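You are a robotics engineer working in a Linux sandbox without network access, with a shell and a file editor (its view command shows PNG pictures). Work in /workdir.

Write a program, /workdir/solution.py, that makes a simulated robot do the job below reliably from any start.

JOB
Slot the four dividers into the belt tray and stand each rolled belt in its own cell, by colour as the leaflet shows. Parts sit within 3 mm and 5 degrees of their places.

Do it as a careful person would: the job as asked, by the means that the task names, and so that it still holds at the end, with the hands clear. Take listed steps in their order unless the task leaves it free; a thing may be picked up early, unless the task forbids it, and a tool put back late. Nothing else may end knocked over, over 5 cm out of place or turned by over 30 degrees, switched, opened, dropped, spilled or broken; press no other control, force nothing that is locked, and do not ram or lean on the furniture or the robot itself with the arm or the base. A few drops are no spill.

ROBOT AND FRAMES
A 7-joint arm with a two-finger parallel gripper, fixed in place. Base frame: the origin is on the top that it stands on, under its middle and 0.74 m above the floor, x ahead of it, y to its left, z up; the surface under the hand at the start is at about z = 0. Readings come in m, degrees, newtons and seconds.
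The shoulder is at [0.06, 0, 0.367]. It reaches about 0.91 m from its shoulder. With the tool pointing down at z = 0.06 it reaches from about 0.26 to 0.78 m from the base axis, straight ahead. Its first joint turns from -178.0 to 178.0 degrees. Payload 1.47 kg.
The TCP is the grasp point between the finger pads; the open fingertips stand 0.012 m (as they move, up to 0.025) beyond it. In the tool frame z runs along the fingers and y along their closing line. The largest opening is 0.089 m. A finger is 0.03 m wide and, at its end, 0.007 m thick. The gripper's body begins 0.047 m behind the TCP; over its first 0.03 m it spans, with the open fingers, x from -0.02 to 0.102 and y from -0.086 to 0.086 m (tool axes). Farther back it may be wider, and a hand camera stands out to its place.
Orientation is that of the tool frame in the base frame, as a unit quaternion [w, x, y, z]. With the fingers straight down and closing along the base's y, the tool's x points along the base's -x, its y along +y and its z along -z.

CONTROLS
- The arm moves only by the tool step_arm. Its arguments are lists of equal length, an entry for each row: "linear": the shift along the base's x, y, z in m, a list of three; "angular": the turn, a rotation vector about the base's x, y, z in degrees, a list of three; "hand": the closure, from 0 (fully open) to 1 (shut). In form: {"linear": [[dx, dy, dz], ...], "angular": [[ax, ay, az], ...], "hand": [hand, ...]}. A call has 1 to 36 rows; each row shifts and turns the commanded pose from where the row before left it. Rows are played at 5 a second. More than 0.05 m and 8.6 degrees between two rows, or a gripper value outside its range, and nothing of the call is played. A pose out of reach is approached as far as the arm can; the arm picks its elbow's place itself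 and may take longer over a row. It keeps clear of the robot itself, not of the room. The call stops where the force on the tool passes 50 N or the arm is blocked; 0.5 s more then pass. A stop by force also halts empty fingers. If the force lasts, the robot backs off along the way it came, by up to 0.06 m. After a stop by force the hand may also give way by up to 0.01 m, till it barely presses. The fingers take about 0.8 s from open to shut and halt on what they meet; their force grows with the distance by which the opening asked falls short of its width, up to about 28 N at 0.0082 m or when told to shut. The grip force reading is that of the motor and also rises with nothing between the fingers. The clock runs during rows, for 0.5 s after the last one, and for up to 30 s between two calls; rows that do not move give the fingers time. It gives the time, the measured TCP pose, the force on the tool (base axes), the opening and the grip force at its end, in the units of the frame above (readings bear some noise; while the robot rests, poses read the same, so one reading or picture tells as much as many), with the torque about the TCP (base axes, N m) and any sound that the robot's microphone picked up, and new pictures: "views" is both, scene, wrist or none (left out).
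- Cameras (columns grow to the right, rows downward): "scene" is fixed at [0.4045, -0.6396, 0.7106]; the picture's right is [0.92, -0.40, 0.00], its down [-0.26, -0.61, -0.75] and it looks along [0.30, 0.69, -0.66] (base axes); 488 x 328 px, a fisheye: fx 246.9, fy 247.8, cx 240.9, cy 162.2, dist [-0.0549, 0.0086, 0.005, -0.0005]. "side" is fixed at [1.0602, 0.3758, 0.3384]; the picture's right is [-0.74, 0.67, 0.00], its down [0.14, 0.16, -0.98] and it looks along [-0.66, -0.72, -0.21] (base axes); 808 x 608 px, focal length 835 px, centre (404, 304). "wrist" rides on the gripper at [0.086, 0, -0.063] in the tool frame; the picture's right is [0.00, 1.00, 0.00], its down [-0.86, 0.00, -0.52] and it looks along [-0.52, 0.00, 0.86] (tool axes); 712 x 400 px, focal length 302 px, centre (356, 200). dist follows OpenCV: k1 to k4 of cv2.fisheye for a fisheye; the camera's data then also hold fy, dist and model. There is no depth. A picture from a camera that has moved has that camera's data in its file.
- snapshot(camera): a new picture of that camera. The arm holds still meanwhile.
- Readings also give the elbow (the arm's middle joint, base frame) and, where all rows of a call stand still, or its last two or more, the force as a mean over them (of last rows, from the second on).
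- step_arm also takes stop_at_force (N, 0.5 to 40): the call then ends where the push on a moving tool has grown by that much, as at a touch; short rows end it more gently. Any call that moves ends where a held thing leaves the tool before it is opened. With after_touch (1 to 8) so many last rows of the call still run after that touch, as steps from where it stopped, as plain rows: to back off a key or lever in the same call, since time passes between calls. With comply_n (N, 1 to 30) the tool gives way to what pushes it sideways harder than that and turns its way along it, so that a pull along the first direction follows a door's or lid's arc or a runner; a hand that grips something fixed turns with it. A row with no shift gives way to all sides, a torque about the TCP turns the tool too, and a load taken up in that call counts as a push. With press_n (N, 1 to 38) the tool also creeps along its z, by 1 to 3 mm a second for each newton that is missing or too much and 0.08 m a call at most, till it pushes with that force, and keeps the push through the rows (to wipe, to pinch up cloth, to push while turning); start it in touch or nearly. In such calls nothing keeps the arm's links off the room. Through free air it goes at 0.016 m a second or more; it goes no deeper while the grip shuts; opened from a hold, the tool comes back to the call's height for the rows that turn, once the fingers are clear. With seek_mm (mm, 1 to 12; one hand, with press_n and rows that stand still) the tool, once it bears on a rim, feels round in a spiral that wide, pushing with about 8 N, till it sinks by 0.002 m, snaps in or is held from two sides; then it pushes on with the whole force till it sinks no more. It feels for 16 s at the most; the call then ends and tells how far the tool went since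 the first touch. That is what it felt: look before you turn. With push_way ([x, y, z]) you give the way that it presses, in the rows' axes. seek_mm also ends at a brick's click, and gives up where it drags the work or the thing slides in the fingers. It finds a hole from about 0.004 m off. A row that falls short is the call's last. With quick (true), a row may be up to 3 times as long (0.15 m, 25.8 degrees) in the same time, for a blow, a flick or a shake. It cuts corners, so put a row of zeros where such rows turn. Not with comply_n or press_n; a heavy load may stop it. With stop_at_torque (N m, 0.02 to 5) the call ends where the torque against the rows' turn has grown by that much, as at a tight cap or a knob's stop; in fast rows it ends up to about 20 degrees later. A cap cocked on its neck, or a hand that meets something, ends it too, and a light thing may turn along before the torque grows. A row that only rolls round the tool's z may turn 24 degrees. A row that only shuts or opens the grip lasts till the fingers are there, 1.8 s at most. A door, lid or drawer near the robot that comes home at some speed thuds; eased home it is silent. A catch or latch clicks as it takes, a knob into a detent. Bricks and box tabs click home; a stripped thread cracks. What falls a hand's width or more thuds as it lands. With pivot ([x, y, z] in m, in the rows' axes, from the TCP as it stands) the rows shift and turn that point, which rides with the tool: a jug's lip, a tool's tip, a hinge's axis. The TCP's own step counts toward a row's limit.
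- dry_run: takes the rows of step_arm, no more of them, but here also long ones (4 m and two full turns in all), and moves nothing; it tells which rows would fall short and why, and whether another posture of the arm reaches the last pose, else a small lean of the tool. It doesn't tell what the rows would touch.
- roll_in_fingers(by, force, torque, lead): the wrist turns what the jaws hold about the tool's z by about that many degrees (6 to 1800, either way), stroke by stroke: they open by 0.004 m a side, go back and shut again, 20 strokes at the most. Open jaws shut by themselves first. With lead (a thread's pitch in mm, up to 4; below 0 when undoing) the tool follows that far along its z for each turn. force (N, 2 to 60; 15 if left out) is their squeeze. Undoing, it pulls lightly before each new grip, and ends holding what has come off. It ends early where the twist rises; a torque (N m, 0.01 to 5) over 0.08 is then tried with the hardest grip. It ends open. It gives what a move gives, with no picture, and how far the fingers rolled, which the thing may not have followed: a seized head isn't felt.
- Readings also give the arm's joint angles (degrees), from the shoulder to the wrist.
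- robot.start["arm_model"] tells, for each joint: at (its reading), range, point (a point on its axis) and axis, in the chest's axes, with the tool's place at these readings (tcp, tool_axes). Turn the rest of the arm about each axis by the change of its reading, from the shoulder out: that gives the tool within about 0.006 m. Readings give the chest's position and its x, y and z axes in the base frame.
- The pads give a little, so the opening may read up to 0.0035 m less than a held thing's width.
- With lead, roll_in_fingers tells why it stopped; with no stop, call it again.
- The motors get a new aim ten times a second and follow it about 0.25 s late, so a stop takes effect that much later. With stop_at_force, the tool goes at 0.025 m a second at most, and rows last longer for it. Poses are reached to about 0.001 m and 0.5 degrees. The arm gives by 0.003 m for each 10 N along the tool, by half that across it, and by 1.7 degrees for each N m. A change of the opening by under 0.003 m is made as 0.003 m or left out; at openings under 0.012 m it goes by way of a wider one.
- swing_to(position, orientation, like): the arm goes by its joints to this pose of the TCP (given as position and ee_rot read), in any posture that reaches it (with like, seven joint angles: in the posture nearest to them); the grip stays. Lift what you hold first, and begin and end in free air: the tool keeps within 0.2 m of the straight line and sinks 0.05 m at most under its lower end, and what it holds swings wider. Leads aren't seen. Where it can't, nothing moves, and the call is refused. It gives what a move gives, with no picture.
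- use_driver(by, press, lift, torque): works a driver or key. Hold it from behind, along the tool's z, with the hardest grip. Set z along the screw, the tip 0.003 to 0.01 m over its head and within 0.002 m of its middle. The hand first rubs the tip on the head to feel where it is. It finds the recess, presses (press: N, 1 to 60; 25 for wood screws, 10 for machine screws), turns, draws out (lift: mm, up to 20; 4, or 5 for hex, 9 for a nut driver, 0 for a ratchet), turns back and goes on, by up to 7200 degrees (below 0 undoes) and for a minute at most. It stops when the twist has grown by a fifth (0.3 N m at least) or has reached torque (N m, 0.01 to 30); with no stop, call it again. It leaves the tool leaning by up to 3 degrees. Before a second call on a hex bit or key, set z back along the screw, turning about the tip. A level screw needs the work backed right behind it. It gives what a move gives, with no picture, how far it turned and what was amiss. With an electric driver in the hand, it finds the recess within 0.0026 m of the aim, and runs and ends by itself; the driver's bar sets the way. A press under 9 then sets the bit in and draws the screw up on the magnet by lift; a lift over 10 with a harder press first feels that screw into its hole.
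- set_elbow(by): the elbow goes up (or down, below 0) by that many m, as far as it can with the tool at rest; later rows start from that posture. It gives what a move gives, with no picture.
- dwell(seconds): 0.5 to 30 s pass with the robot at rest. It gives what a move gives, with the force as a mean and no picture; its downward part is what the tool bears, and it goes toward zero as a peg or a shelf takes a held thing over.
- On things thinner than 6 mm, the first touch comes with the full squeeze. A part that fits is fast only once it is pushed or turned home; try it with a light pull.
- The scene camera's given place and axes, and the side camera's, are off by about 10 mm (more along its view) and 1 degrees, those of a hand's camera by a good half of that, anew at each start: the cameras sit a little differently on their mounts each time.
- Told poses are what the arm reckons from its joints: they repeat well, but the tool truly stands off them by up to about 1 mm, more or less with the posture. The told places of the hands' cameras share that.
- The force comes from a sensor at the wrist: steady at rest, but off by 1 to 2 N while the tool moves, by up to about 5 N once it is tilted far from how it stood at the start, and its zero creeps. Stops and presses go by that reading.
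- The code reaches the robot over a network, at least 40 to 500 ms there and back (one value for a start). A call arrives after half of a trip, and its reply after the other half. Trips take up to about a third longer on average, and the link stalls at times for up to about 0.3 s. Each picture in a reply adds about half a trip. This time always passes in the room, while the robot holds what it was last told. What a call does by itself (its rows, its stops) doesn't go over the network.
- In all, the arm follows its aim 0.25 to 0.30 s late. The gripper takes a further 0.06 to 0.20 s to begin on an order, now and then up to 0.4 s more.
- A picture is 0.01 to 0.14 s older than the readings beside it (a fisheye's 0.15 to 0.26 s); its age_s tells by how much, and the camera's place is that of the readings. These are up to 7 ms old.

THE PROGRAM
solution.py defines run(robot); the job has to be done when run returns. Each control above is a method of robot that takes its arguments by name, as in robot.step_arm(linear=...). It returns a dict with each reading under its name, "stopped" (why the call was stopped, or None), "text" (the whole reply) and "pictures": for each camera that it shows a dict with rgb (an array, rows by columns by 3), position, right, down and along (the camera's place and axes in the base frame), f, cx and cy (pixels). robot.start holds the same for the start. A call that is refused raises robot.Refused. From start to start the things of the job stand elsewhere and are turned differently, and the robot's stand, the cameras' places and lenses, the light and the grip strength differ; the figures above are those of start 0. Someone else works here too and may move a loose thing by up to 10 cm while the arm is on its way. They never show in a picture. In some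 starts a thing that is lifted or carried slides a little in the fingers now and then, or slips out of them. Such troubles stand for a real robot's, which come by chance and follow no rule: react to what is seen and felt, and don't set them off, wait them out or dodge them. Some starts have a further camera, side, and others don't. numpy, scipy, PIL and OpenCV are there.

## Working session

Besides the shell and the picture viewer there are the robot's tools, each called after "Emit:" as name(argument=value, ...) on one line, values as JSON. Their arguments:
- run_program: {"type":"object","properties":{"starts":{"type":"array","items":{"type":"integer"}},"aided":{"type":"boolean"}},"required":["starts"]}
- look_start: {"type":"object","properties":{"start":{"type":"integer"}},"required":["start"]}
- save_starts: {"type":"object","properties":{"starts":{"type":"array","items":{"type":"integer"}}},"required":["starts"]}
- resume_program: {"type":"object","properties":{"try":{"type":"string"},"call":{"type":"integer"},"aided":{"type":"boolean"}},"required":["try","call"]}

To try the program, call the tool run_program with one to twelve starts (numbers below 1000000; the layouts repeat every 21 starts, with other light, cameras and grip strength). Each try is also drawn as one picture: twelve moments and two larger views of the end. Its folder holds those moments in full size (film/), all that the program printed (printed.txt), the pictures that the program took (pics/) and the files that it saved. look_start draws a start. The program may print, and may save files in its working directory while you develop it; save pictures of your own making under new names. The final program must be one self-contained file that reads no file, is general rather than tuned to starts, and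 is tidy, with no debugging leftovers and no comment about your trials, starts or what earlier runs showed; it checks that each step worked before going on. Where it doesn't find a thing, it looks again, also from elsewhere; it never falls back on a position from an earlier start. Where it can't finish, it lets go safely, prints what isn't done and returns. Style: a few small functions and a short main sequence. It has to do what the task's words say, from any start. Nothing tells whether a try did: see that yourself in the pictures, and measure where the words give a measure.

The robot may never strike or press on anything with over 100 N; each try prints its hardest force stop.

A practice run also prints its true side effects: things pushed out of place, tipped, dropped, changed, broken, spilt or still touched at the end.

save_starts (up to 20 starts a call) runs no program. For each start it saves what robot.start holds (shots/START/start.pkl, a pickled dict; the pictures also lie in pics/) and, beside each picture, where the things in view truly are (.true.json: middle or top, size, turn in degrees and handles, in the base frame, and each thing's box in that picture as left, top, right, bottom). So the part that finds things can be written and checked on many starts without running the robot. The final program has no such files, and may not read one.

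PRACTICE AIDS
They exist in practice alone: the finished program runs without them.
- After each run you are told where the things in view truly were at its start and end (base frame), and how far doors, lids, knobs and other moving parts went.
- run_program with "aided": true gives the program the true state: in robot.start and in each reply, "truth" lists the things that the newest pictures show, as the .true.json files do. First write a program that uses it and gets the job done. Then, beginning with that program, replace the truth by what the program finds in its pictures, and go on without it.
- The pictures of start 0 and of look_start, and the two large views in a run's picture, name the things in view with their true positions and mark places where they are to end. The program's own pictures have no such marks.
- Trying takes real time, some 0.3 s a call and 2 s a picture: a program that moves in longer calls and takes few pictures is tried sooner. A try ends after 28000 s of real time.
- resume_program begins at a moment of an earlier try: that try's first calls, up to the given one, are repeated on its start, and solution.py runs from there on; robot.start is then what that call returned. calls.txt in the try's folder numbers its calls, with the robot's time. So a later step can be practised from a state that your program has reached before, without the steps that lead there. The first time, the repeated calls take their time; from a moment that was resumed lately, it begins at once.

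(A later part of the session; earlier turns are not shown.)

View /workdir/v/a.png

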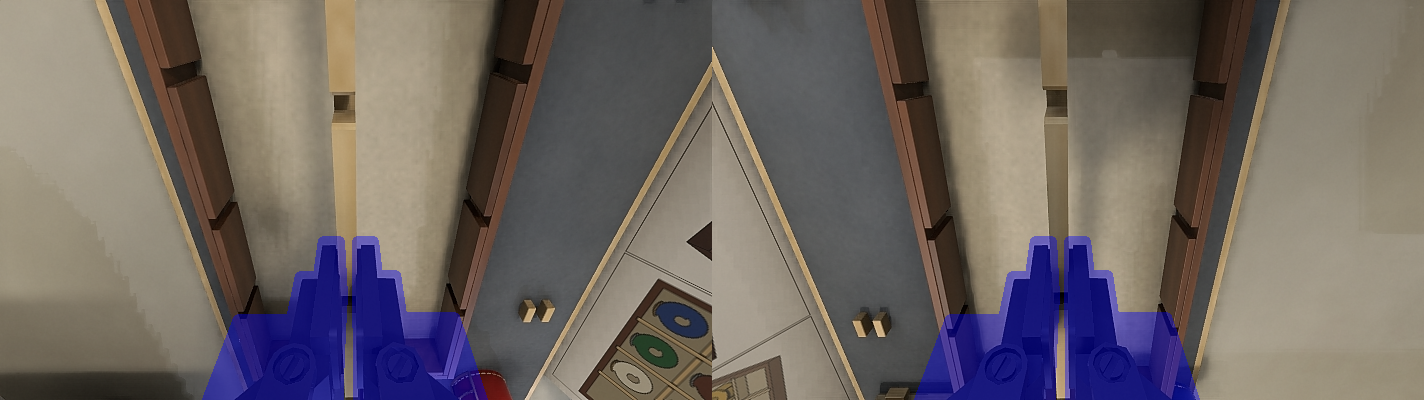

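```bash
cd /workdir && wc -l p*.py && cat p1_geom.py p2_vision.py
```

```text
  143 p1_geom.py
  349 p2_vision.py
  130 p3_arm.py
   69 p4_parts.py
  200 p5_bench.py
  174 p6_job.py
 1065 total
"""Slot the dividers into the belt tray and stand the belt rolls in it as the leaflet shows.

Poses are 4x4 matrices in the base frame; lengths are in metres and angles in degrees.
The tray's and the board's frames lie on the table, x along them and y toward the leaflet.
A divider's or roll's frame lies in the middle of its top face.
"""
from collections import namedtuple
from itertools import islice, product

import cv2
import numpy as np
from scipy.optimize import linear_sum_assignment
from scipy.spatial.transform import Rotation

MM = 0.001
X, Y, Z = np.eye(3)

# The kit.
BOARD_HALF, BOARD_TOP = np.array([0.340, 0.145]), 0.011
TRAY_HALF, TRAY_WALL, TRAY_FLOOR, TRAY_TOP = np.array([0.144, 0.075]), 0.009, 0.017, 0.045
PITCH, GROOVE = 0.069, 0.0068
LONG, SHORT, THICK, TALL = 0.277, 0.139, 0.006, 0.028
ROLL_RADIUS, ROLL_TALL, BUCKLE_AT, HOLE_AT = 0.0235, 0.035, -26, np.array([-0.0006, 0.0009, 0])
CELLS = PITCH * np.array([(x, 0.5) for x in (-1.5, -0.5, 0.5, 1.5)] + [(x, -0.5) for x in (1.5, 0.5, -0.5, -1.5)])
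LEAFLET_LEAN, LEAFLET_TOP, PRINT_SCALE = 30, 0.265, 0.479
HUES = {"purple": (0.26, -0.53), "brown": (0.34, 0.14), "red": (0.65, 0.0), "yellow": (0.19, 0.51),
        "white": (-0.01, 0.0), "green": (-0.41, 0.27), "blue": (-0.17, -0.44), None: (0.06, 0.15)}

# The robot.
SHOULDER = np.array([0.06, 0.0, 0.367])
UPPER_ARM, FOREARM, FOREARM_CRANK = 0.2977, 0.3513, 12.75
WRIST_BEHIND, WRIST_ASIDE, WIDEST = 0.247, 0.076, 0.0888


# ---------------------------------------------------------------- geometry

def frame(shift=(0, 0, 0), turn=(0, 0, 0)):
    pose = np.eye(4)
    pose[:3, :3] = Rotation.from_rotvec(turn, degrees=True).as_matrix()
    pose[:3, 3] = shift
    return pose


def flat(x=0, y=0, z=0, yaw=0):
    return frame((x, y, z), (0, 0, yaw))


def inv(pose):
    return np.linalg.inv(pose)


def apply(pose, points):
    return np.asarray(points) @ pose[:3, :3].T + pose[:3, 3]


def turn_of(pose):
    return Rotation.from_matrix(pose[:3, :3]).as_rotvec(degrees=True)


def yaw_of(pose):
    return np.degrees(np.arctan2(pose[1, 0] - pose[0, 1], pose[0, 0] + pose[1, 1]))


def tilt_of(pose):
    return np.degrees(np.arccos(np.clip(pose[2, 2], -1, 1)))


def unit(vector):
    return vector / np.linalg.norm(vector)


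def wrap(angle):
    return (angle + 180) % 360 - 180


def gap(a, b):
    """Distance and angle between two poses."""
    return np.linalg.norm(a[:3, 3] - b[:3, 3]), np.linalg.norm(turn_of(inv(a) @ b))


def raised(pose, by):
    return flat(z=by) @ pose


def on_table(pose):
    return flat(*pose[:2, 3], 0, yaw_of(pose))


def facing_like(pose, yaw):
    """The pose, or the pose turned by half a turn, whichever is nearer to that yaw."""
    return pose @ flat(yaw=180 * (abs(wrap(yaw_of(pose) - yaw)) > 90))


def filled(low, high, step=np.inf):
    """A grid of points through the box with these corners; without a step, its eight corners."""
    return np.array(list(product(*(np.linspace(a, b, 2 + int(abs(b - a) / step)) for a, b in zip(low, high)))))


# A top face, a rectangle grown by a radius, with all that lies under it.
Block = namedtuple("Block", "pose half radius")
FLIP = frame(turn=(180, 0, 0))
CAMERA = frame((0.086, 0, -0.064), (0, -31.1, 0)) @ flat(yaw=90)
ROBOT_STAND = [Block(flat(0, 0.038, 0.10), (0.135, 0.173), 0.003), Block(flat(z=0.35), (0.06, 0), 0.075)]


def hand_pose(point, yaw, tilt=0):
    """Fingers down with the camera's side toward yaw; tilt raises the camera's side."""
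    return flat(*point, yaw) @ frame(turn=(0, -tilt, 0)) @ FLIP


def camera_on(point, yaw, distance, tilt=0):
    """The hand pose that has the point in the middle of the wrist picture."""
    return hand_pose(point, yaw, tilt) @ frame(-apply(CAMERA, distance * Z))


def fingertip(width):
    """How far the fingertips stand beyond the TCP at this opening."""
    return np.interp(width, (0.018, 0.035, 0.047, 0.058, 0.071, WIDEST),
                     (0.025, 0.0244, 0.0231, 0.0213, 0.0183, 0.012))


def finger_boxes(width):
    """The pads, the fingers behind them and their knuckles, as pairs of corners in the tool frame."""
    tip, inner = fingertip(width), width / 2
    return [((-half, side * inner, tip - back), (half, side * (inner + thick), tip - front))
            for side in (-1, 1)
            for half, thick, front, back in ((0.015, 0.007, 0, 0.018), (0.015, 0.013, 0.018, 0.036),
                                             (0.017, 0.027, 0.036, 0.060))]


def hand_points(width):
    """Points all through the fingers and the gripper's body, in the tool frame."""
    body = [((-0.03, -0.092, -0.08), (0.11, 0.092, -0.042)), ((-0.05, -0.07, -0.25), (0.11, 0.07, -0.08))]
    return np.vstack([filled(*box, 0.0075) for box in finger_boxes(width)] + [filled(*box, 0.025) for box in body])


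def distance(blocks, points):
    """The least room between the points and the blocks."""
    def to(block):
        local = apply(inv(block.pose), points)
        beside = np.linalg.norm(np.maximum(abs(local[:, :2]) - block.half, 0), axis=1) - block.radius
        return np.maximum(beside, local[:, 2]).min()
    return min(map(to, blocks), default=np.inf)
# ---------------------------------------------------------------- pictures

class View:
    """A wrist picture; mount is the camera's true pose in its told one."""

    def __init__(self, reply, mount):
        picture = reply["pictures"]["wrist"]
        self.rgb = np.asarray(picture["rgb"], np.float32)
        self.focal, self.centre = picture["f"], np.array([picture["cx"], picture["cy"]]) - 0.5
        axes = Rotation.from_matrix(np.column_stack([picture[name] for name in ("right", "down", "along")]))
        self.tool = frame(reply["position"], axes.as_rotvec(degrees=True)) @ inv(frame(turn=turn_of(CAMERA)))
        self.told, self.width = self.tool @ CAMERA, reply["gripper_width"]
        self.remount(mount)

    def remount(self, mount):
        self.pose = self.told @ mount
        self.free = np.ones(self.rgb.shape[:2], np.uint8)
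        for box in finger_boxes(self.width):
            self.cover(apply(self.tool, filled(*box)))

    def cover(self, points):
        """Leave out what lies behind the convex body with these corners."""
        if apply(inv(self.pose), points)[:, 2].min() > 0.005:
            hull = cv2.convexHull(self.pixels(points).round().astype(np.int32))
            cv2.fillConvexPoly(self.free, hull, 0)
            cv2.polylines(self.free, [hull], True, 0, 7)

    def pixels(self, points):
        seen = apply(inv(self.pose), points)
        return self.focal * seen[..., :2] / np.maximum(seen[..., 2:], 1e-3) + self.centre

    def colours(self, pixels):
        """Colours at a 2-D array of pixels, and which of these are in view."""
        pixels = pixels.astype(np.float32)
        return (cv2.remap(self.rgb, pixels, None, cv2.INTER_LINEAR, borderMode=cv2.BORDER_REPLICATE),
                cv2.remap(self.free, pixels, None, cv2.INTER_NEAREST) > 0)

    def plan(self, plane, half, step):
        """The picture laid onto the plane's x and y: colours, which are in view, and their places."""
        xs, ys = (np.arange(-round(h / step), round(h / step) + 1) * step for h in half)
        places = np.stack(np.broadcast_arrays(xs[None], ys[:, None], 0.0), -1).astype(np.float32)
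        return *self.colours(self.pixels(apply(plane, places))), places


def told_pose(reply):
    w, *vector = reply["ee_rot"]
    return frame(reply["position"], Rotation.from_quat([*vector, w]).as_rotvec(degrees=True))


# ---------------------------------------------------------------- fitting known shapes to edges

# Points on a shape's edges, the edges' directions, the ways off the shape across them,
# and the colour direction in which the shape stands out there (zero if unknown).
Edges = namedtuple("Edges", "at along off tint")
Fit = namedtuple("Fit", "pose quality")
BROWN, WOOD, DARK, ANY = np.array([(1, -0.6, -0.6), (1, 0.3, -0.9), (-1, -1, -1), (0, 0, 0)], float)


def line(start, end, off, tint, step):
    start, end = np.asarray(start, float), np.asarray(end, float)
    count = max(2, round(np.linalg.norm(end - start) / step))
    at = start + (np.arange(count)[:, None] + 0.5) / count * (end - start)
    return Edges(at, *(np.tile(v, (count, 1)) for v in (end - start, off, tint)))


def joined(parts):
    return Edges(*(np.concatenate(field) for field in zip(*parts)))


def rectangle_sides(half):
    """Outward normal, direction, distance from the middle and half length of each side."""
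    return [(sign * normal, along, half[i], half[1 - i])
            for i, (normal, along) in enumerate(((X, Y), (Y, X))) for sign in (-1, 1)]


def board_edges(eye):
    return joined(line(n * (d - 0.005) - t * h + Z * BOARD_TOP, n * (d - 0.005) + t * h + Z * BOARD_TOP,
                       n, DARK, 0.01) for n, t, d, h in rectangle_sides(BOARD_HALF))


def tray_edges(eye):
    parts = []
    for n, t, d, h in rectangle_sides(TRAY_HALF):
        if eye @ n < d:
            parts.append(line(n * d - t * h + Z * TRAY_TOP, n * d + t * h + Z * TRAY_TOP, n, BROWN, 0.006))
        inside = eye @ n < d - TRAY_WALL
        face = n * (d - TRAY_WALL)
        rim = face + Z * (TRAY_FLOOR + 0.5 * MM if inside else TRAY_TOP)
        for middle in np.arange(PITCH / 2 - h + 0.006, h, PITCH):
            ends = [t * (middle + side * (PITCH - GROOVE) / 2) for side in (-1, 1)]
            parts.append(line(rim + ends[0] + t * 0.004, rim + ends[1] - t * 0.004, -n, BROWN, 0.006))
            for side, end in zip((-1, 1), ends):
                if abs(end @ t) < h - 0.02:
                    top = face + end + Z * TRAY_TOP
                    parts.append(line(top + n * 0.5 * MM, top + n * 3.5 * MM, side * t, ANY, MM))
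                    if inside and side * (eye - top) @ t < 0:
                        parts.append(line(top - Z * 0.002, top - Z * 0.024, side * t, ANY, 0.004))
    return joined(parts)


def divider_edges(length):
    notches = (-PITCH, 0, PITCH) if length == LONG else ()
    stops = [-length / 2] + [n + side * 0.004 for n in notches for side in (-1, 1)] + [length / 2]

    def edges(eye):
        parts = []
        for side in (-1, 1):
            face = Y * side * THICK / 2
            parts += [line(face + X * a, face + X * b, side * Y, WOOD, 0.004)
                      for a, b in zip(stops[::2], stops[1::2])]
            if side * eye[1] > 0.03:
                parts.append(line(face + (-length / 2, 0, MM - TALL), face + (length / 2, 0, MM - TALL),
                                  -Z, WOOD, 0.008))
            ends = [(stop, 0) for stop in stops[(side + 1) // 2::2]]
            if side * eye[0] > length / 2 + 0.01:
                ends.append((side * length / 2, MM - TALL))
            parts += [line((x, -0.002, z), (x, 0.002, z), -Z if z else side * X, WOOD, 0.5 * MM) for x, z in ends]
        return joined(parts)
    return edges


def arc(angles, radii, z, outward, tint=ANY):
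    ray = np.column_stack([np.cos(np.radians(angles)), np.sin(np.radians(angles)), 0 * angles])
    return Edges(ray * np.reshape(radii, (-1, 1)) + Z * z, np.cross(Z, ray), outward * ray,
                 np.tile(tint, (len(ray), 1)))


def spiral(angles):
    """Radius of the roll's outer turn, from the belt's end round to it again."""
    return 0.0218 + 0.0035 * (angles % 360) / 360


def roll_flanks(eye):
    """The two outlines of the roll's side and the near part of its foot."""
    facing = np.degrees(np.arctan2(eye[1], eye[0]))
    half = np.degrees(np.arccos(min(1, ROLL_RADIUS / np.hypot(*eye[:2]))))
    if half < 45:
        return []
    angles = facing + np.linspace(-half, half, 15)
    foot = arc(angles, np.where(abs(wrap(angles - BUCKLE_AT)) < 30, 0.0277, spiral(angles)), MM - ROLL_TALL, 1)
    return [foot] + [line(foot.at[i] + Z * 0.003, foot.at[i] + Z * 0.030, foot.off[i], ANY, 0.003) for i in (0, -1)]


def roll_top_edges(eye):
    outer, inner, buckle = np.arange(6, 360, 5.0), np.arange(-135, 205, 10.0), np.arange(-53, 3, 5.0)
    notch = flat(yaw=214)[:3, :2].T
    return joined([arc(outer, spiral(outer), 0, 1), arc(inner, 0.0066 + 0.0035 * inner / 360, 0, -1, -DARK),
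                   arc(buckle, 0.0277, 0, 1), line(X * 0.0226, X * 0.0245, Y, ANY, 0.2 * MM),
                   line(notch[0] * 0.0059, notch[0] * 0.0078, -notch[1], -DARK, 0.15 * MM)])


def roll_edges(eye):
    return joined([roll_top_edges(eye)] + roll_flanks(eye))


def match_edges(view, shape, pose, reach):
    """For the shape's points in view: the points, the picture's edges near them, their normals and strengths."""
    edges = shape(apply(inv(pose), view.pose[:3, 3]))
    at = view.pixels(apply(pose, edges.at))
    along, off = (view.pixels(apply(pose, edges.at + 1e-4 * way)) - at for way in (edges.along, edges.off))
    along /= np.linalg.norm(along, axis=1, keepdims=True) + 1e-12
    normal = along[:, ::-1] * (1, -1)
    normal *= np.sign((normal * off).sum(1, keepdims=True))
    steps = np.arange(-reach - 1.5, reach + 1.6, 0.5)
    strips = [view.colours(at[:, None] + steps[:, None] * normal[:, None] + k * along[:, None]) for k in (-1, 0, 1)]
    profile, shown = np.mean([colours for colours, _ in strips], 0), strips[1][1].all(1)
    drop = profile[:, :-4] + profile[:, 1:-3] - profile[:, 3:-1] - profile[:, 4:]
    strength = np.linalg.norm(drop, axis=2) / (profile.mean((1, 2))[:, None] + 40)
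    strength *= np.where((drop * edges.tint[:, None]).sum(2) < 0, 0.15, 1)
    before, peak, after = strength[:, :-2], strength[:, 1:-1], strength[:, 2:]
    steps = steps[3:-3]
    merit = np.sqrt(peak) * (peak >= before) * (peak >= after) * np.exp(-0.7 * (steps / reach) ** 2)
    best = np.arange(len(at)), merit.argmax(1)
    shift = steps[best[1]] + 0.25 * np.clip((after - before)[best] / ((2 * peak - before - after)[best] + 1e-9), -1, 1)
    weight = (merit[best] > 0) * np.minimum(peak[best] / 0.3, 1)
    return edges.at[shown], (at + shift[:, None] * normal)[shown], normal[shown], weight[shown]


def fit(views, shape, pose, spread, reaches, mount_spread=None):
    """Move the shape onto the edges seen in the views.

    spread is how far the pose may be off along (mm) and about (degrees) its own axes, and reaches are the
    search widths in pixels. With mount_spread the views' common camera mount is fitted, too.
    """
    scale = np.concatenate([spread, mount_spread or [0] * 6]) * np.tile([MM] * 3 + [1] * 3, 2)
    mount, free = inv(views[0].told) @ views[0].pose, np.flatnonzero(scale)

    def moved(amounts):
        change = np.zeros(12)
        change[free] = amounts * scale[free]
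        if mount_spread:
            for view in views:
                view.pose = view.told @ mount @ frame(change[6:9], change[9:])
        return pose @ frame(change[:3], change[3:6])

    def misses(amounts):
        placed = moved(amounts)
        return np.concatenate([((view.pixels(apply(placed, at)) - found) * normal).sum(1)
                               for view, (at, found, normal, _) in zip(views, matches)])

    amounts, prior = np.zeros(len(free)), np.eye(len(free))
    for reach in reaches:
        matches = [match_edges(view, shape, moved(amounts), reach) for view in views]
        strength = np.concatenate([match[3] for match in matches])
        if len(strength) < 20:
            return Fit(pose, 0.0)
        miss = misses(amounts)
        slopes = np.column_stack([(misses(amounts + 0.01 * way) - miss) / 0.01 for way in prior])
        step = np.zeros(len(free))
        for softness in (0.6, 0.4, 0.3, 0.25):
            weight = 0.5 * strength / (1 + ((miss + slopes @ step) / (softness * reach)) ** 2) ** 2
            step = -np.linalg.solve(slopes.T * weight @ slopes + prior, slopes.T * weight @ miss + amounts)
        amounts += step
    agreement = np.exp(-(misses(amounts) / (0.5 * reaches[-1])) ** 2)
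    return Fit(moved(amounts), float(np.mean(strength * agreement)))


def best_of(fits):
    return max(fits, key=lambda found: found.quality, default=Fit(None, 0.0))


# ---------------------------------------------------------------- searching pictures

MAT, TABLE, PAPER = (70, 73, 76), (175, 168, 145), (200, 200, 195)
WALNUT, FELT, BEECH = (105, 68, 52), (180, 168, 135), (215, 185, 135)


def tones(rgb):
    """Lightness, redness and yellowness, on which exposure and colour cast act as mere offsets."""
    mix = np.array([(0.3, 0.4, 0.3), (2.5, -2.5, 0), (0, 1.5, -1.5)], np.float32)
    return np.log(np.asarray(rgb, np.float32) + 12) @ mix.T


def peaks(score, least, count):
    rows, columns = np.nonzero((score >= cv2.dilate(score, np.ones((9, 9)))) & (score > least))
    order = np.argsort(-score[rows, columns])[:count]
    return list(zip(rows[order], columns[order]))


def search(view, planes, half, step, bands, count=1):
    """The best places, on any of the planes, for nested rectangles given as (half size, colour or None)."""
    size = np.round(np.array(bands[0][0]) / step).astype(int)
    xs, ys = np.meshgrid(*(abs(np.arange(-n, n + 1)) * step for n in size))
    pattern, used = np.zeros(xs.shape + (3,), np.float32), np.zeros(xs.shape, np.float32)
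    for (half_x, half_y), colour in bands:
        inside = (xs <= half_x + step / 4) & (ys <= half_y + step / 4)
        pattern[inside], used[inside] = tones(colour or MAT), colour is not None
    pattern = (pattern - pattern[used > 0].mean(0)) * used[..., None]
    pattern /= np.sqrt((pattern ** 2).sum() * used.sum())
    found = []
    for plane in planes:
        rgb, shown, places = view.plan(plane, half, step)
        if shown.any():
            image = tones(rgb)
            image = (image - np.float32(cv2.mean(image, shown.view(np.uint8))[:3])) * shown[..., None]
            match = sum(cv2.filter2D(image[..., i], -1, pattern[..., i]) for i in range(3))
            mean, square = (cv2.filter2D(v, -1, used / used.sum()) for v in (image, (image ** 2).sum(2)))
            score = match / np.sqrt(np.maximum(square - (mean ** 2).sum(2), 0) + 0.02)
            found += [Fit(plane @ frame(places[at]), score[at]) for at in peaks(score, 0.3, count)]
    distinct = []
    for candidate in sorted(found, key=lambda f: -f.quality):
        if all(gap(candidate.pose, other.pose)[0] > 0.015 for other in distinct):
            distinct.append(candidate)
    return distinct[:count]


def level_planes(view, z, turn):
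    """Level planes, turned in steps through half a turn, about the spot that the camera looks at."""
    eye, axis = view.pose[:3, 3], view.pose[:3, 2]
    spot = eye + axis * (z - eye[2]) / axis[2]
    return [flat(*spot, yaw) for yaw in np.arange(0, 180, turn)]


def search_tray(view):
    bands = [(TRAY_HALF + 0.024, MAT), (TRAY_HALF + 0.006, None), (TRAY_HALF, WALNUT),
             (TRAY_HALF - 0.011, None), (TRAY_HALF - 0.022, FELT)]
    return best_of(fit([view], tray_edges, on_table(found.pose), (8, 8, 6, 0, 0, 3), (8, 5, 3, 2))
                   for found in search(view, level_planes(view, TRAY_TOP, 5), (0.6, 0.6), 0.005, bands, 3))


def search_board(view):
    bands = [(BOARD_HALF + 0.02, TABLE), (BOARD_HALF - 0.005, MAT), (BOARD_HALF - 0.025, None)]
    return best_of(fit([view], board_edges, on_table(found.pose), (8, 8, 0, 0, 0, 3), (10, 6, 3, 2))
                   for found in search(view, level_planes(view, BOARD_TOP, 4), (0.6, 0.6), 0.005, bands, 2))


def search_dividers(view, length):
    half = np.array([length, THICK]) / 2
    bands = [(half + (0.010, 0.006), (90, 80, 65)), (half, BEECH)]
    planes = level_planes(view, BOARD_TOP + TALL, 0.4 / length)
    return search(view, planes, [min(0.44, 1.4 * view.pose[2, 3])] * 2, 0.002, bands, 20)


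def search_holes(view, plane, half):
    """Everything on the plane that looks like a dark hole in an even ring of a roll's size."""
    step = 0.00125
    rgb, shown, places = view.plan(plane, (half, half), step)
    image = np.log(rgb + 25)
    radii = np.hypot(*np.meshgrid(*[np.arange(-16, 17, dtype=np.float32) * step] * 2))
    hole, ring = (inside / inside.sum() for inside in (radii < 0.0065, abs(radii - 0.014) < 0.0035))
    around = cv2.filter2D(image, -1, ring)
    unevenness = (cv2.filter2D(image ** 2, -1, ring) - around ** 2).mean(2)
    score = shown * (around - cv2.filter2D(image, -1, hole)).mean(2) / np.sqrt(unevenness + 0.1 ** 2)
    return [Fit(plane @ frame(places[at]), score[at]) for at in peaks(score, 3.2, 12)]


def ring_colour(view, pose, radii=(0.011, 0.0145, 0.018)):
    angles = np.arange(0, 360, 12.0)
    colours, shown = view.colours(view.pixels(apply(pose, [arc(angles, r, 0, 1).at for r in radii])))
    return np.median(colours[shown] if shown.any() else colours.reshape(-1, 3), 0)


def hue_misfits(colour, white):
    """How unlike each of the HUES this colour is."""
    red, green, blue = colour / white
    return np.linalg.norm(np.array([red - green, green - blue]) / max(red, green, blue) - list(HUES.values()), axis=1)


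def fit_roll(view, hole, shape, stances, spread):
    """The roll whose hole lies on the sight line to that pose; stances are heights of its top with leans."""
    eye, sight = view.pose[:3, 3], hole[:3, 3] - view.pose[:3, 3]
    rough = [fit([view], shape, frame(eye + sight * (top - eye[2]) / sight[2], lean) @ flat(yaw=yaw) @ frame(-HOLE_AT),
                 spread, (4, 3)) for top, lean in stances for yaw in range(0, 360, 18)]
    rough.sort(key=lambda found: -found.quality)
    return best_of(fit([view], shape, found.pose, spread, (4, 3, 2, 2)) for found in rough[:12])


def leaflet_plane(board, back):
    """The leaflet's face, with its foot so far behind the board."""
    return board @ frame((0, BOARD_HALF[1] + back, 0), (90 - LEAFLET_LEAN) * X)


def search_panel(view, board):
    """The leaflet's picture of the finished tray from above."""
    half = TRAY_HALF * PRINT_SCALE
    bands = [(half + 0.005, PAPER), (half + MM, None), (half, WALNUT), (half - 0.0035, None)]
    planes = [leaflet_plane(board, back) @ flat(y=0.1, yaw=yaw)
              for back in (-0.004, 0.004, 0.012) for yaw in range(-4, 5)]
    return best_of(search(view, planes, (0.32, 0.14), MM, bands))


def read_panel(view, panel):
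    """The paper's white, and the colour of the belt in each cell (None in the empty one)."""
    rgb, shown, _ = view.plan(panel @ flat(y=-0.042), (0.06, 0.003), MM)
    white = np.median(rgb[shown], 0)
    printed = panel @ np.diag([PRINT_SCALE] * 3 + [1])
    misfits = np.array([hue_misfits(ring_colour(view, printed @ flat(*cell)), white) for cell in CELLS])
    cells, colours = linear_sum_assignment(misfits)
    return white, [list(HUES)[i] for i in colours] if misfits[cells, colours].max() < 0.2 else None
```

```bash
cd /workdir && cat p3_arm.py p4_parts.py
```

```text
# ---------------------------------------------------------------- the arm

class Trouble(Exception):
    """A step didn't work out."""


def bearing(pose):
    return np.degrees(np.arctan2(pose[1, 3] - SHOULDER[1], pose[0, 3] - SHOULDER[0]))


def twist(hand):
    """How far the camera's side is turned from pointing away from the shoulder."""
    return wrap(yaw_of(hand @ FLIP) - bearing(hand))


def posture(hand):
    """About how far the arm stretches for this pose with its elbow up, how its wrist bends, and its last joint."""
    axis = hand[:3, 2]
    line_of_tool = hand[:3, 3] - WRIST_BEHIND * axis - SHOULDER
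    outward = forearm = unit(line_of_tool * (1, 1, 0))
    for _ in range(4):
        aside = unit(np.cross(np.cross(axis, forearm + 0.3 * outward), axis))
        wrist = line_of_tool - WRIST_ASIDE * aside
        stretch, outward = np.linalg.norm(wrist), unit(wrist * (1, 1, 0))
        at_wrist = np.arccos(np.clip((FOREARM ** 2 + stretch ** 2 - UPPER_ARM ** 2) / (2 * FOREARM * stretch), -1, 1))
        dip = at_wrist + np.radians(FOREARM_CRANK) - np.arcsin(wrist[2] / stretch)
        forearm = np.cos(dip) * outward - np.sin(dip) * Z
    return stretch, *np.degrees([np.arctan2(forearm @ aside, forearm @ axis),
                                 np.arctan2(-aside @ hand[:3, 1], aside @ hand[:3, 0])])


def in_reach(hand, least_bend=-10):
    """A wrist that is nearly straight may flip over while the hand turns."""
    stretch, bend, last_joint = posture(hand)
    return 0.15 < stretch < 0.643 and bend > least_bend and max(abs(last_joint), abs(twist(hand))) < 160


def route(start, end, step=0.04):
    """Hand poses along a straight line, turning the way that keeps the last joint in its range."""
    yaw = yaw_of(start @ FLIP)
    turn = twist(end) - twist(start) + wrap(bearing(end) - bearing(start))
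    lean, end_lean = turn_of(start @ FLIP @ flat(yaw=-yaw)), turn_of(end @ FLIP @ flat(yaw=-yaw - turn))
    shift = end[:3, 3] - start[:3, 3]
    count = int(max(np.linalg.norm(shift) / step, (abs(turn) + np.linalg.norm(end_lean - lean)) / 8)) + 1
    return [frame(start[:3, 3] + t * shift, lean + t * (end_lean - lean)) @ flat(yaw=yaw + t * turn) @ FLIP
            for t in np.arange(1, count + 1) / count]


class Arm:
    """The robot with its commanded pose (aim), its measured pose (tool) and its latest reply."""

    def __init__(self, robot):
        self.robot, self.closure, self.mount = robot, 0.0, frame()
        self.note(robot.start)

    def note(self, reply, aim=None):
        self.reply, self.tool, self.width = reply, told_pose(reply), reply["gripper_width"]
        self.aim = self.tool if aim is None else aim

    def rows(self, poses):
        """The rows that lead through the poses, and where they end."""
        aim, linear, angular = self.aim, [], []
        for pose in poses:
            linear.append((pose[:3, 3] - aim[:3, 3]).round(4).tolist())
            angular.append(turn_of(pose @ inv(aim)).round(2).tolist())
            aim = frame(aim[:3, 3] + linear[-1], angular[-1]) @ frame(turn=turn_of(aim))
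        return dict(linear=linear, angular=angular, hand=[self.closure] * len(poses)), aim

    def can_follow(self, poses):
        rows, _ = self.rows(poses[::-(len(poses) // 36 + 1)][::-1])
        return "fall short" not in self.robot.dry_run(**rows)["text"]

    def play(self, poses, **options):
        """Go through the poses; False if the arm stopped on the way."""
        for first in range(0, len(poses), 36):
            rows, aim = self.rows(poses[first:first + 36])
            reply = self.robot.step_arm(**rows, views="none", **options)
            if reply["stopped"] or "out of reach" in reply["text"]:
                self.note(reply)
                return False
            self.note(reply, aim)
        return True

    def move(self, goal, step=0.04, **options):
        return self.play(route(self.aim, goal, step), **options)

    def swing(self, goal):
        """Go high over the table to the goal, with the elbow up."""
        *vector, w = Rotation.from_matrix(goal[:3, :3]).as_quat()
        try:
            self.note(self.robot.swing_to(position=goal[:3, 3].tolist(), orientation=[w, *vector],
                                          like=[bearing(goal), -10, 0, 125, 0, 40, -twist(goal)]))
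        except self.robot.Refused:
            self.move(goal)

    def rise_to(self, height, step=0.04):
        if self.aim[2, 3] < height - 0.005:
            self.move(raised(self.aim, height - self.aim[2, 3]), step)

    def unwind(self, way):
        """Take up a fresh posture, high over the table and looking that way."""
        self.rise_to(0.3)
        self.swing(hand_pose(apply(flat(*SHOULDER[:2], 0.40, way), 0.45 * X), way, 25))

    def grip(self, width):
        self.closure = round(max(0.0, 1 - width / WIDEST), 4)
        self.play([self.aim])

    def look(self):
        rows, aim = self.rows([self.aim])
        self.note(self.robot.step_arm(**rows, views="wrist"), aim)
        return View(self.reply, self.mount)

    def raise_elbow(self):
        """Bring the elbow back over the line from the shoulder to the hand."""
        for _ in range(3):
            if abs(flat(yaw=bearing(self.tool))[:3, 1] @ (self.reply["elbow"] - SHOULDER)) > 0.06:
                self.note(self.robot.set_elbow(by=0.3), self.aim)

    def settle(self, goal):
        """Come down onto the goal, again if need be, until the measured pose is exact sideways."""
        aim = goal
        for _ in range(4):
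            self.play(route(self.aim, raised(aim, 0.003), 0.02) + [raised(aim, 0.0015), aim])
            miss = (goal - self.tool)[:2, 3]
            if np.linalg.norm(miss) < 0.25 * MM:
                return
            aim = flat(*0.6 * miss) @ aim


# ---------------------------------------------------------------- the parts

# The hand's pose in the part's frame, and a lean of the whole hand that lasts only until the part is lifted.
Grip = namedtuple("Grip", "cost hand lean")
STANDING, IN_ANY_POSE = (2, 2, 0, 0, 0, 8), (3, 3, 4, 6, 6, 8)


class Part:
    """A loose part: seats are its right poses in the tray's frame, and pose is where it was last seen."""
    pose = None

    def body(self):
        half = np.add(self.half, self.radius)
        return filled((*-half, -self.tall), (*half, 0), 0.02)

    def error(self, tray):
        """Distance and angle from its seat."""
        return min((gap(self.pose, tray @ seat) for seat in self.seats), key=lambda off: off[1])

    def pinch(self, offset, depth, yaw, tilt):
        """The hand with the middle of its fingertips so far along and under the top face."""
        return flat(yaw=yaw) @ hand_pose((offset, 0, -depth), 0, tilt) @ frame(-Z * fingertip(self.width))


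class Divider(Part):
    width, opening, tall, radius, drop = THICK, 0.022, TALL, 0, 0

    def __init__(self, name, length, x, yaw):
        self.name, self.length, self.half = name, length, (length / 2, THICK / 2)
        self.edges = divider_edges(length)
        self.seats = [flat(x, 0, TRAY_TOP, yaw + turn) for turn in (0, 180)]

    def grips(self):
        """A short divider is held off its middle, where the long one crosses it."""
        offsets = {0.0: 0, 0.035: 1, -0.035: 1} if self.length == LONG else {0.024: 0, -0.024: 1, -0.034: 2}
        return [Grip(offsets[offset] + abs(tilt - 15) / 10 + abs(lean),
                     self.pinch(offset, 0.017 - 0.015 * np.sin(np.radians(tilt)), yaw, tilt),
                     frame(-0.008 * Z, lean * X) @ frame(0.008 * Z))
                for offset, yaw, tilt, lean in product(offsets, (0, 180), (0, 15, 25, 35), range(-12, 13, 2))]

    def standing(self, view, guess):
        return fit([view], self.edges, guess, (4, 3, 2, 0, 0, 2), (8, 5, 3, 2))

    def in_hand(self, view, guess):
        return best_of(fit([view], self.edges, guess @ frame(along * X, pitch * Y), (3, 0.5, 2, 0.3, 2, 0.3),
                           (12, 8, 5, 3, 3)) for along, pitch in product((0, -0.006, 0.006), (0, -6, 6)))


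class Roll(Part):
    width, opening, tall, half, radius, drop = 2 * ROLL_RADIUS, 0.061, ROLL_TALL, (0, 0), 0.027, 0.005
    edges = staticmethod(roll_top_edges)

    def __init__(self, colour, cell):
        self.name, self.colour = f"{colour} belt", colour
        self.seats = [flat(*cell, TRAY_FLOOR + ROLL_TALL, -87 - BUCKLE_AT)]

    def grips(self):
        """Best is a shallow, level grip beside the buckle: the fingers can't open inside a cell."""
        return [Grip(abs(np.sin(np.radians(yaw))) + abs(tilt) / 20 + (tilt < 0) / 10 + 100 * depth,
                     self.pinch(0, depth, BUCKLE_AT + yaw, tilt), frame())
                for yaw, (depth, tilt) in product(range(0, 360, 15), [(0.009, 0), (0.0075, 10), (0.0075, -10)]
                                                  + [(0.016, tilt) for tilt in range(-20, 50, 10)])]

    def in_hand(self, view, guess):
        holes = search_holes(view, guess, 0.04)
        hole = holes[0].pose if holes else guess @ frame(HOLE_AT)
        return fit_roll(view, hole, roll_edges, [(guess[2, 3], turn_of(guess @ flat(yaw=-yaw_of(guess))))], IN_ANY_POSE)
```

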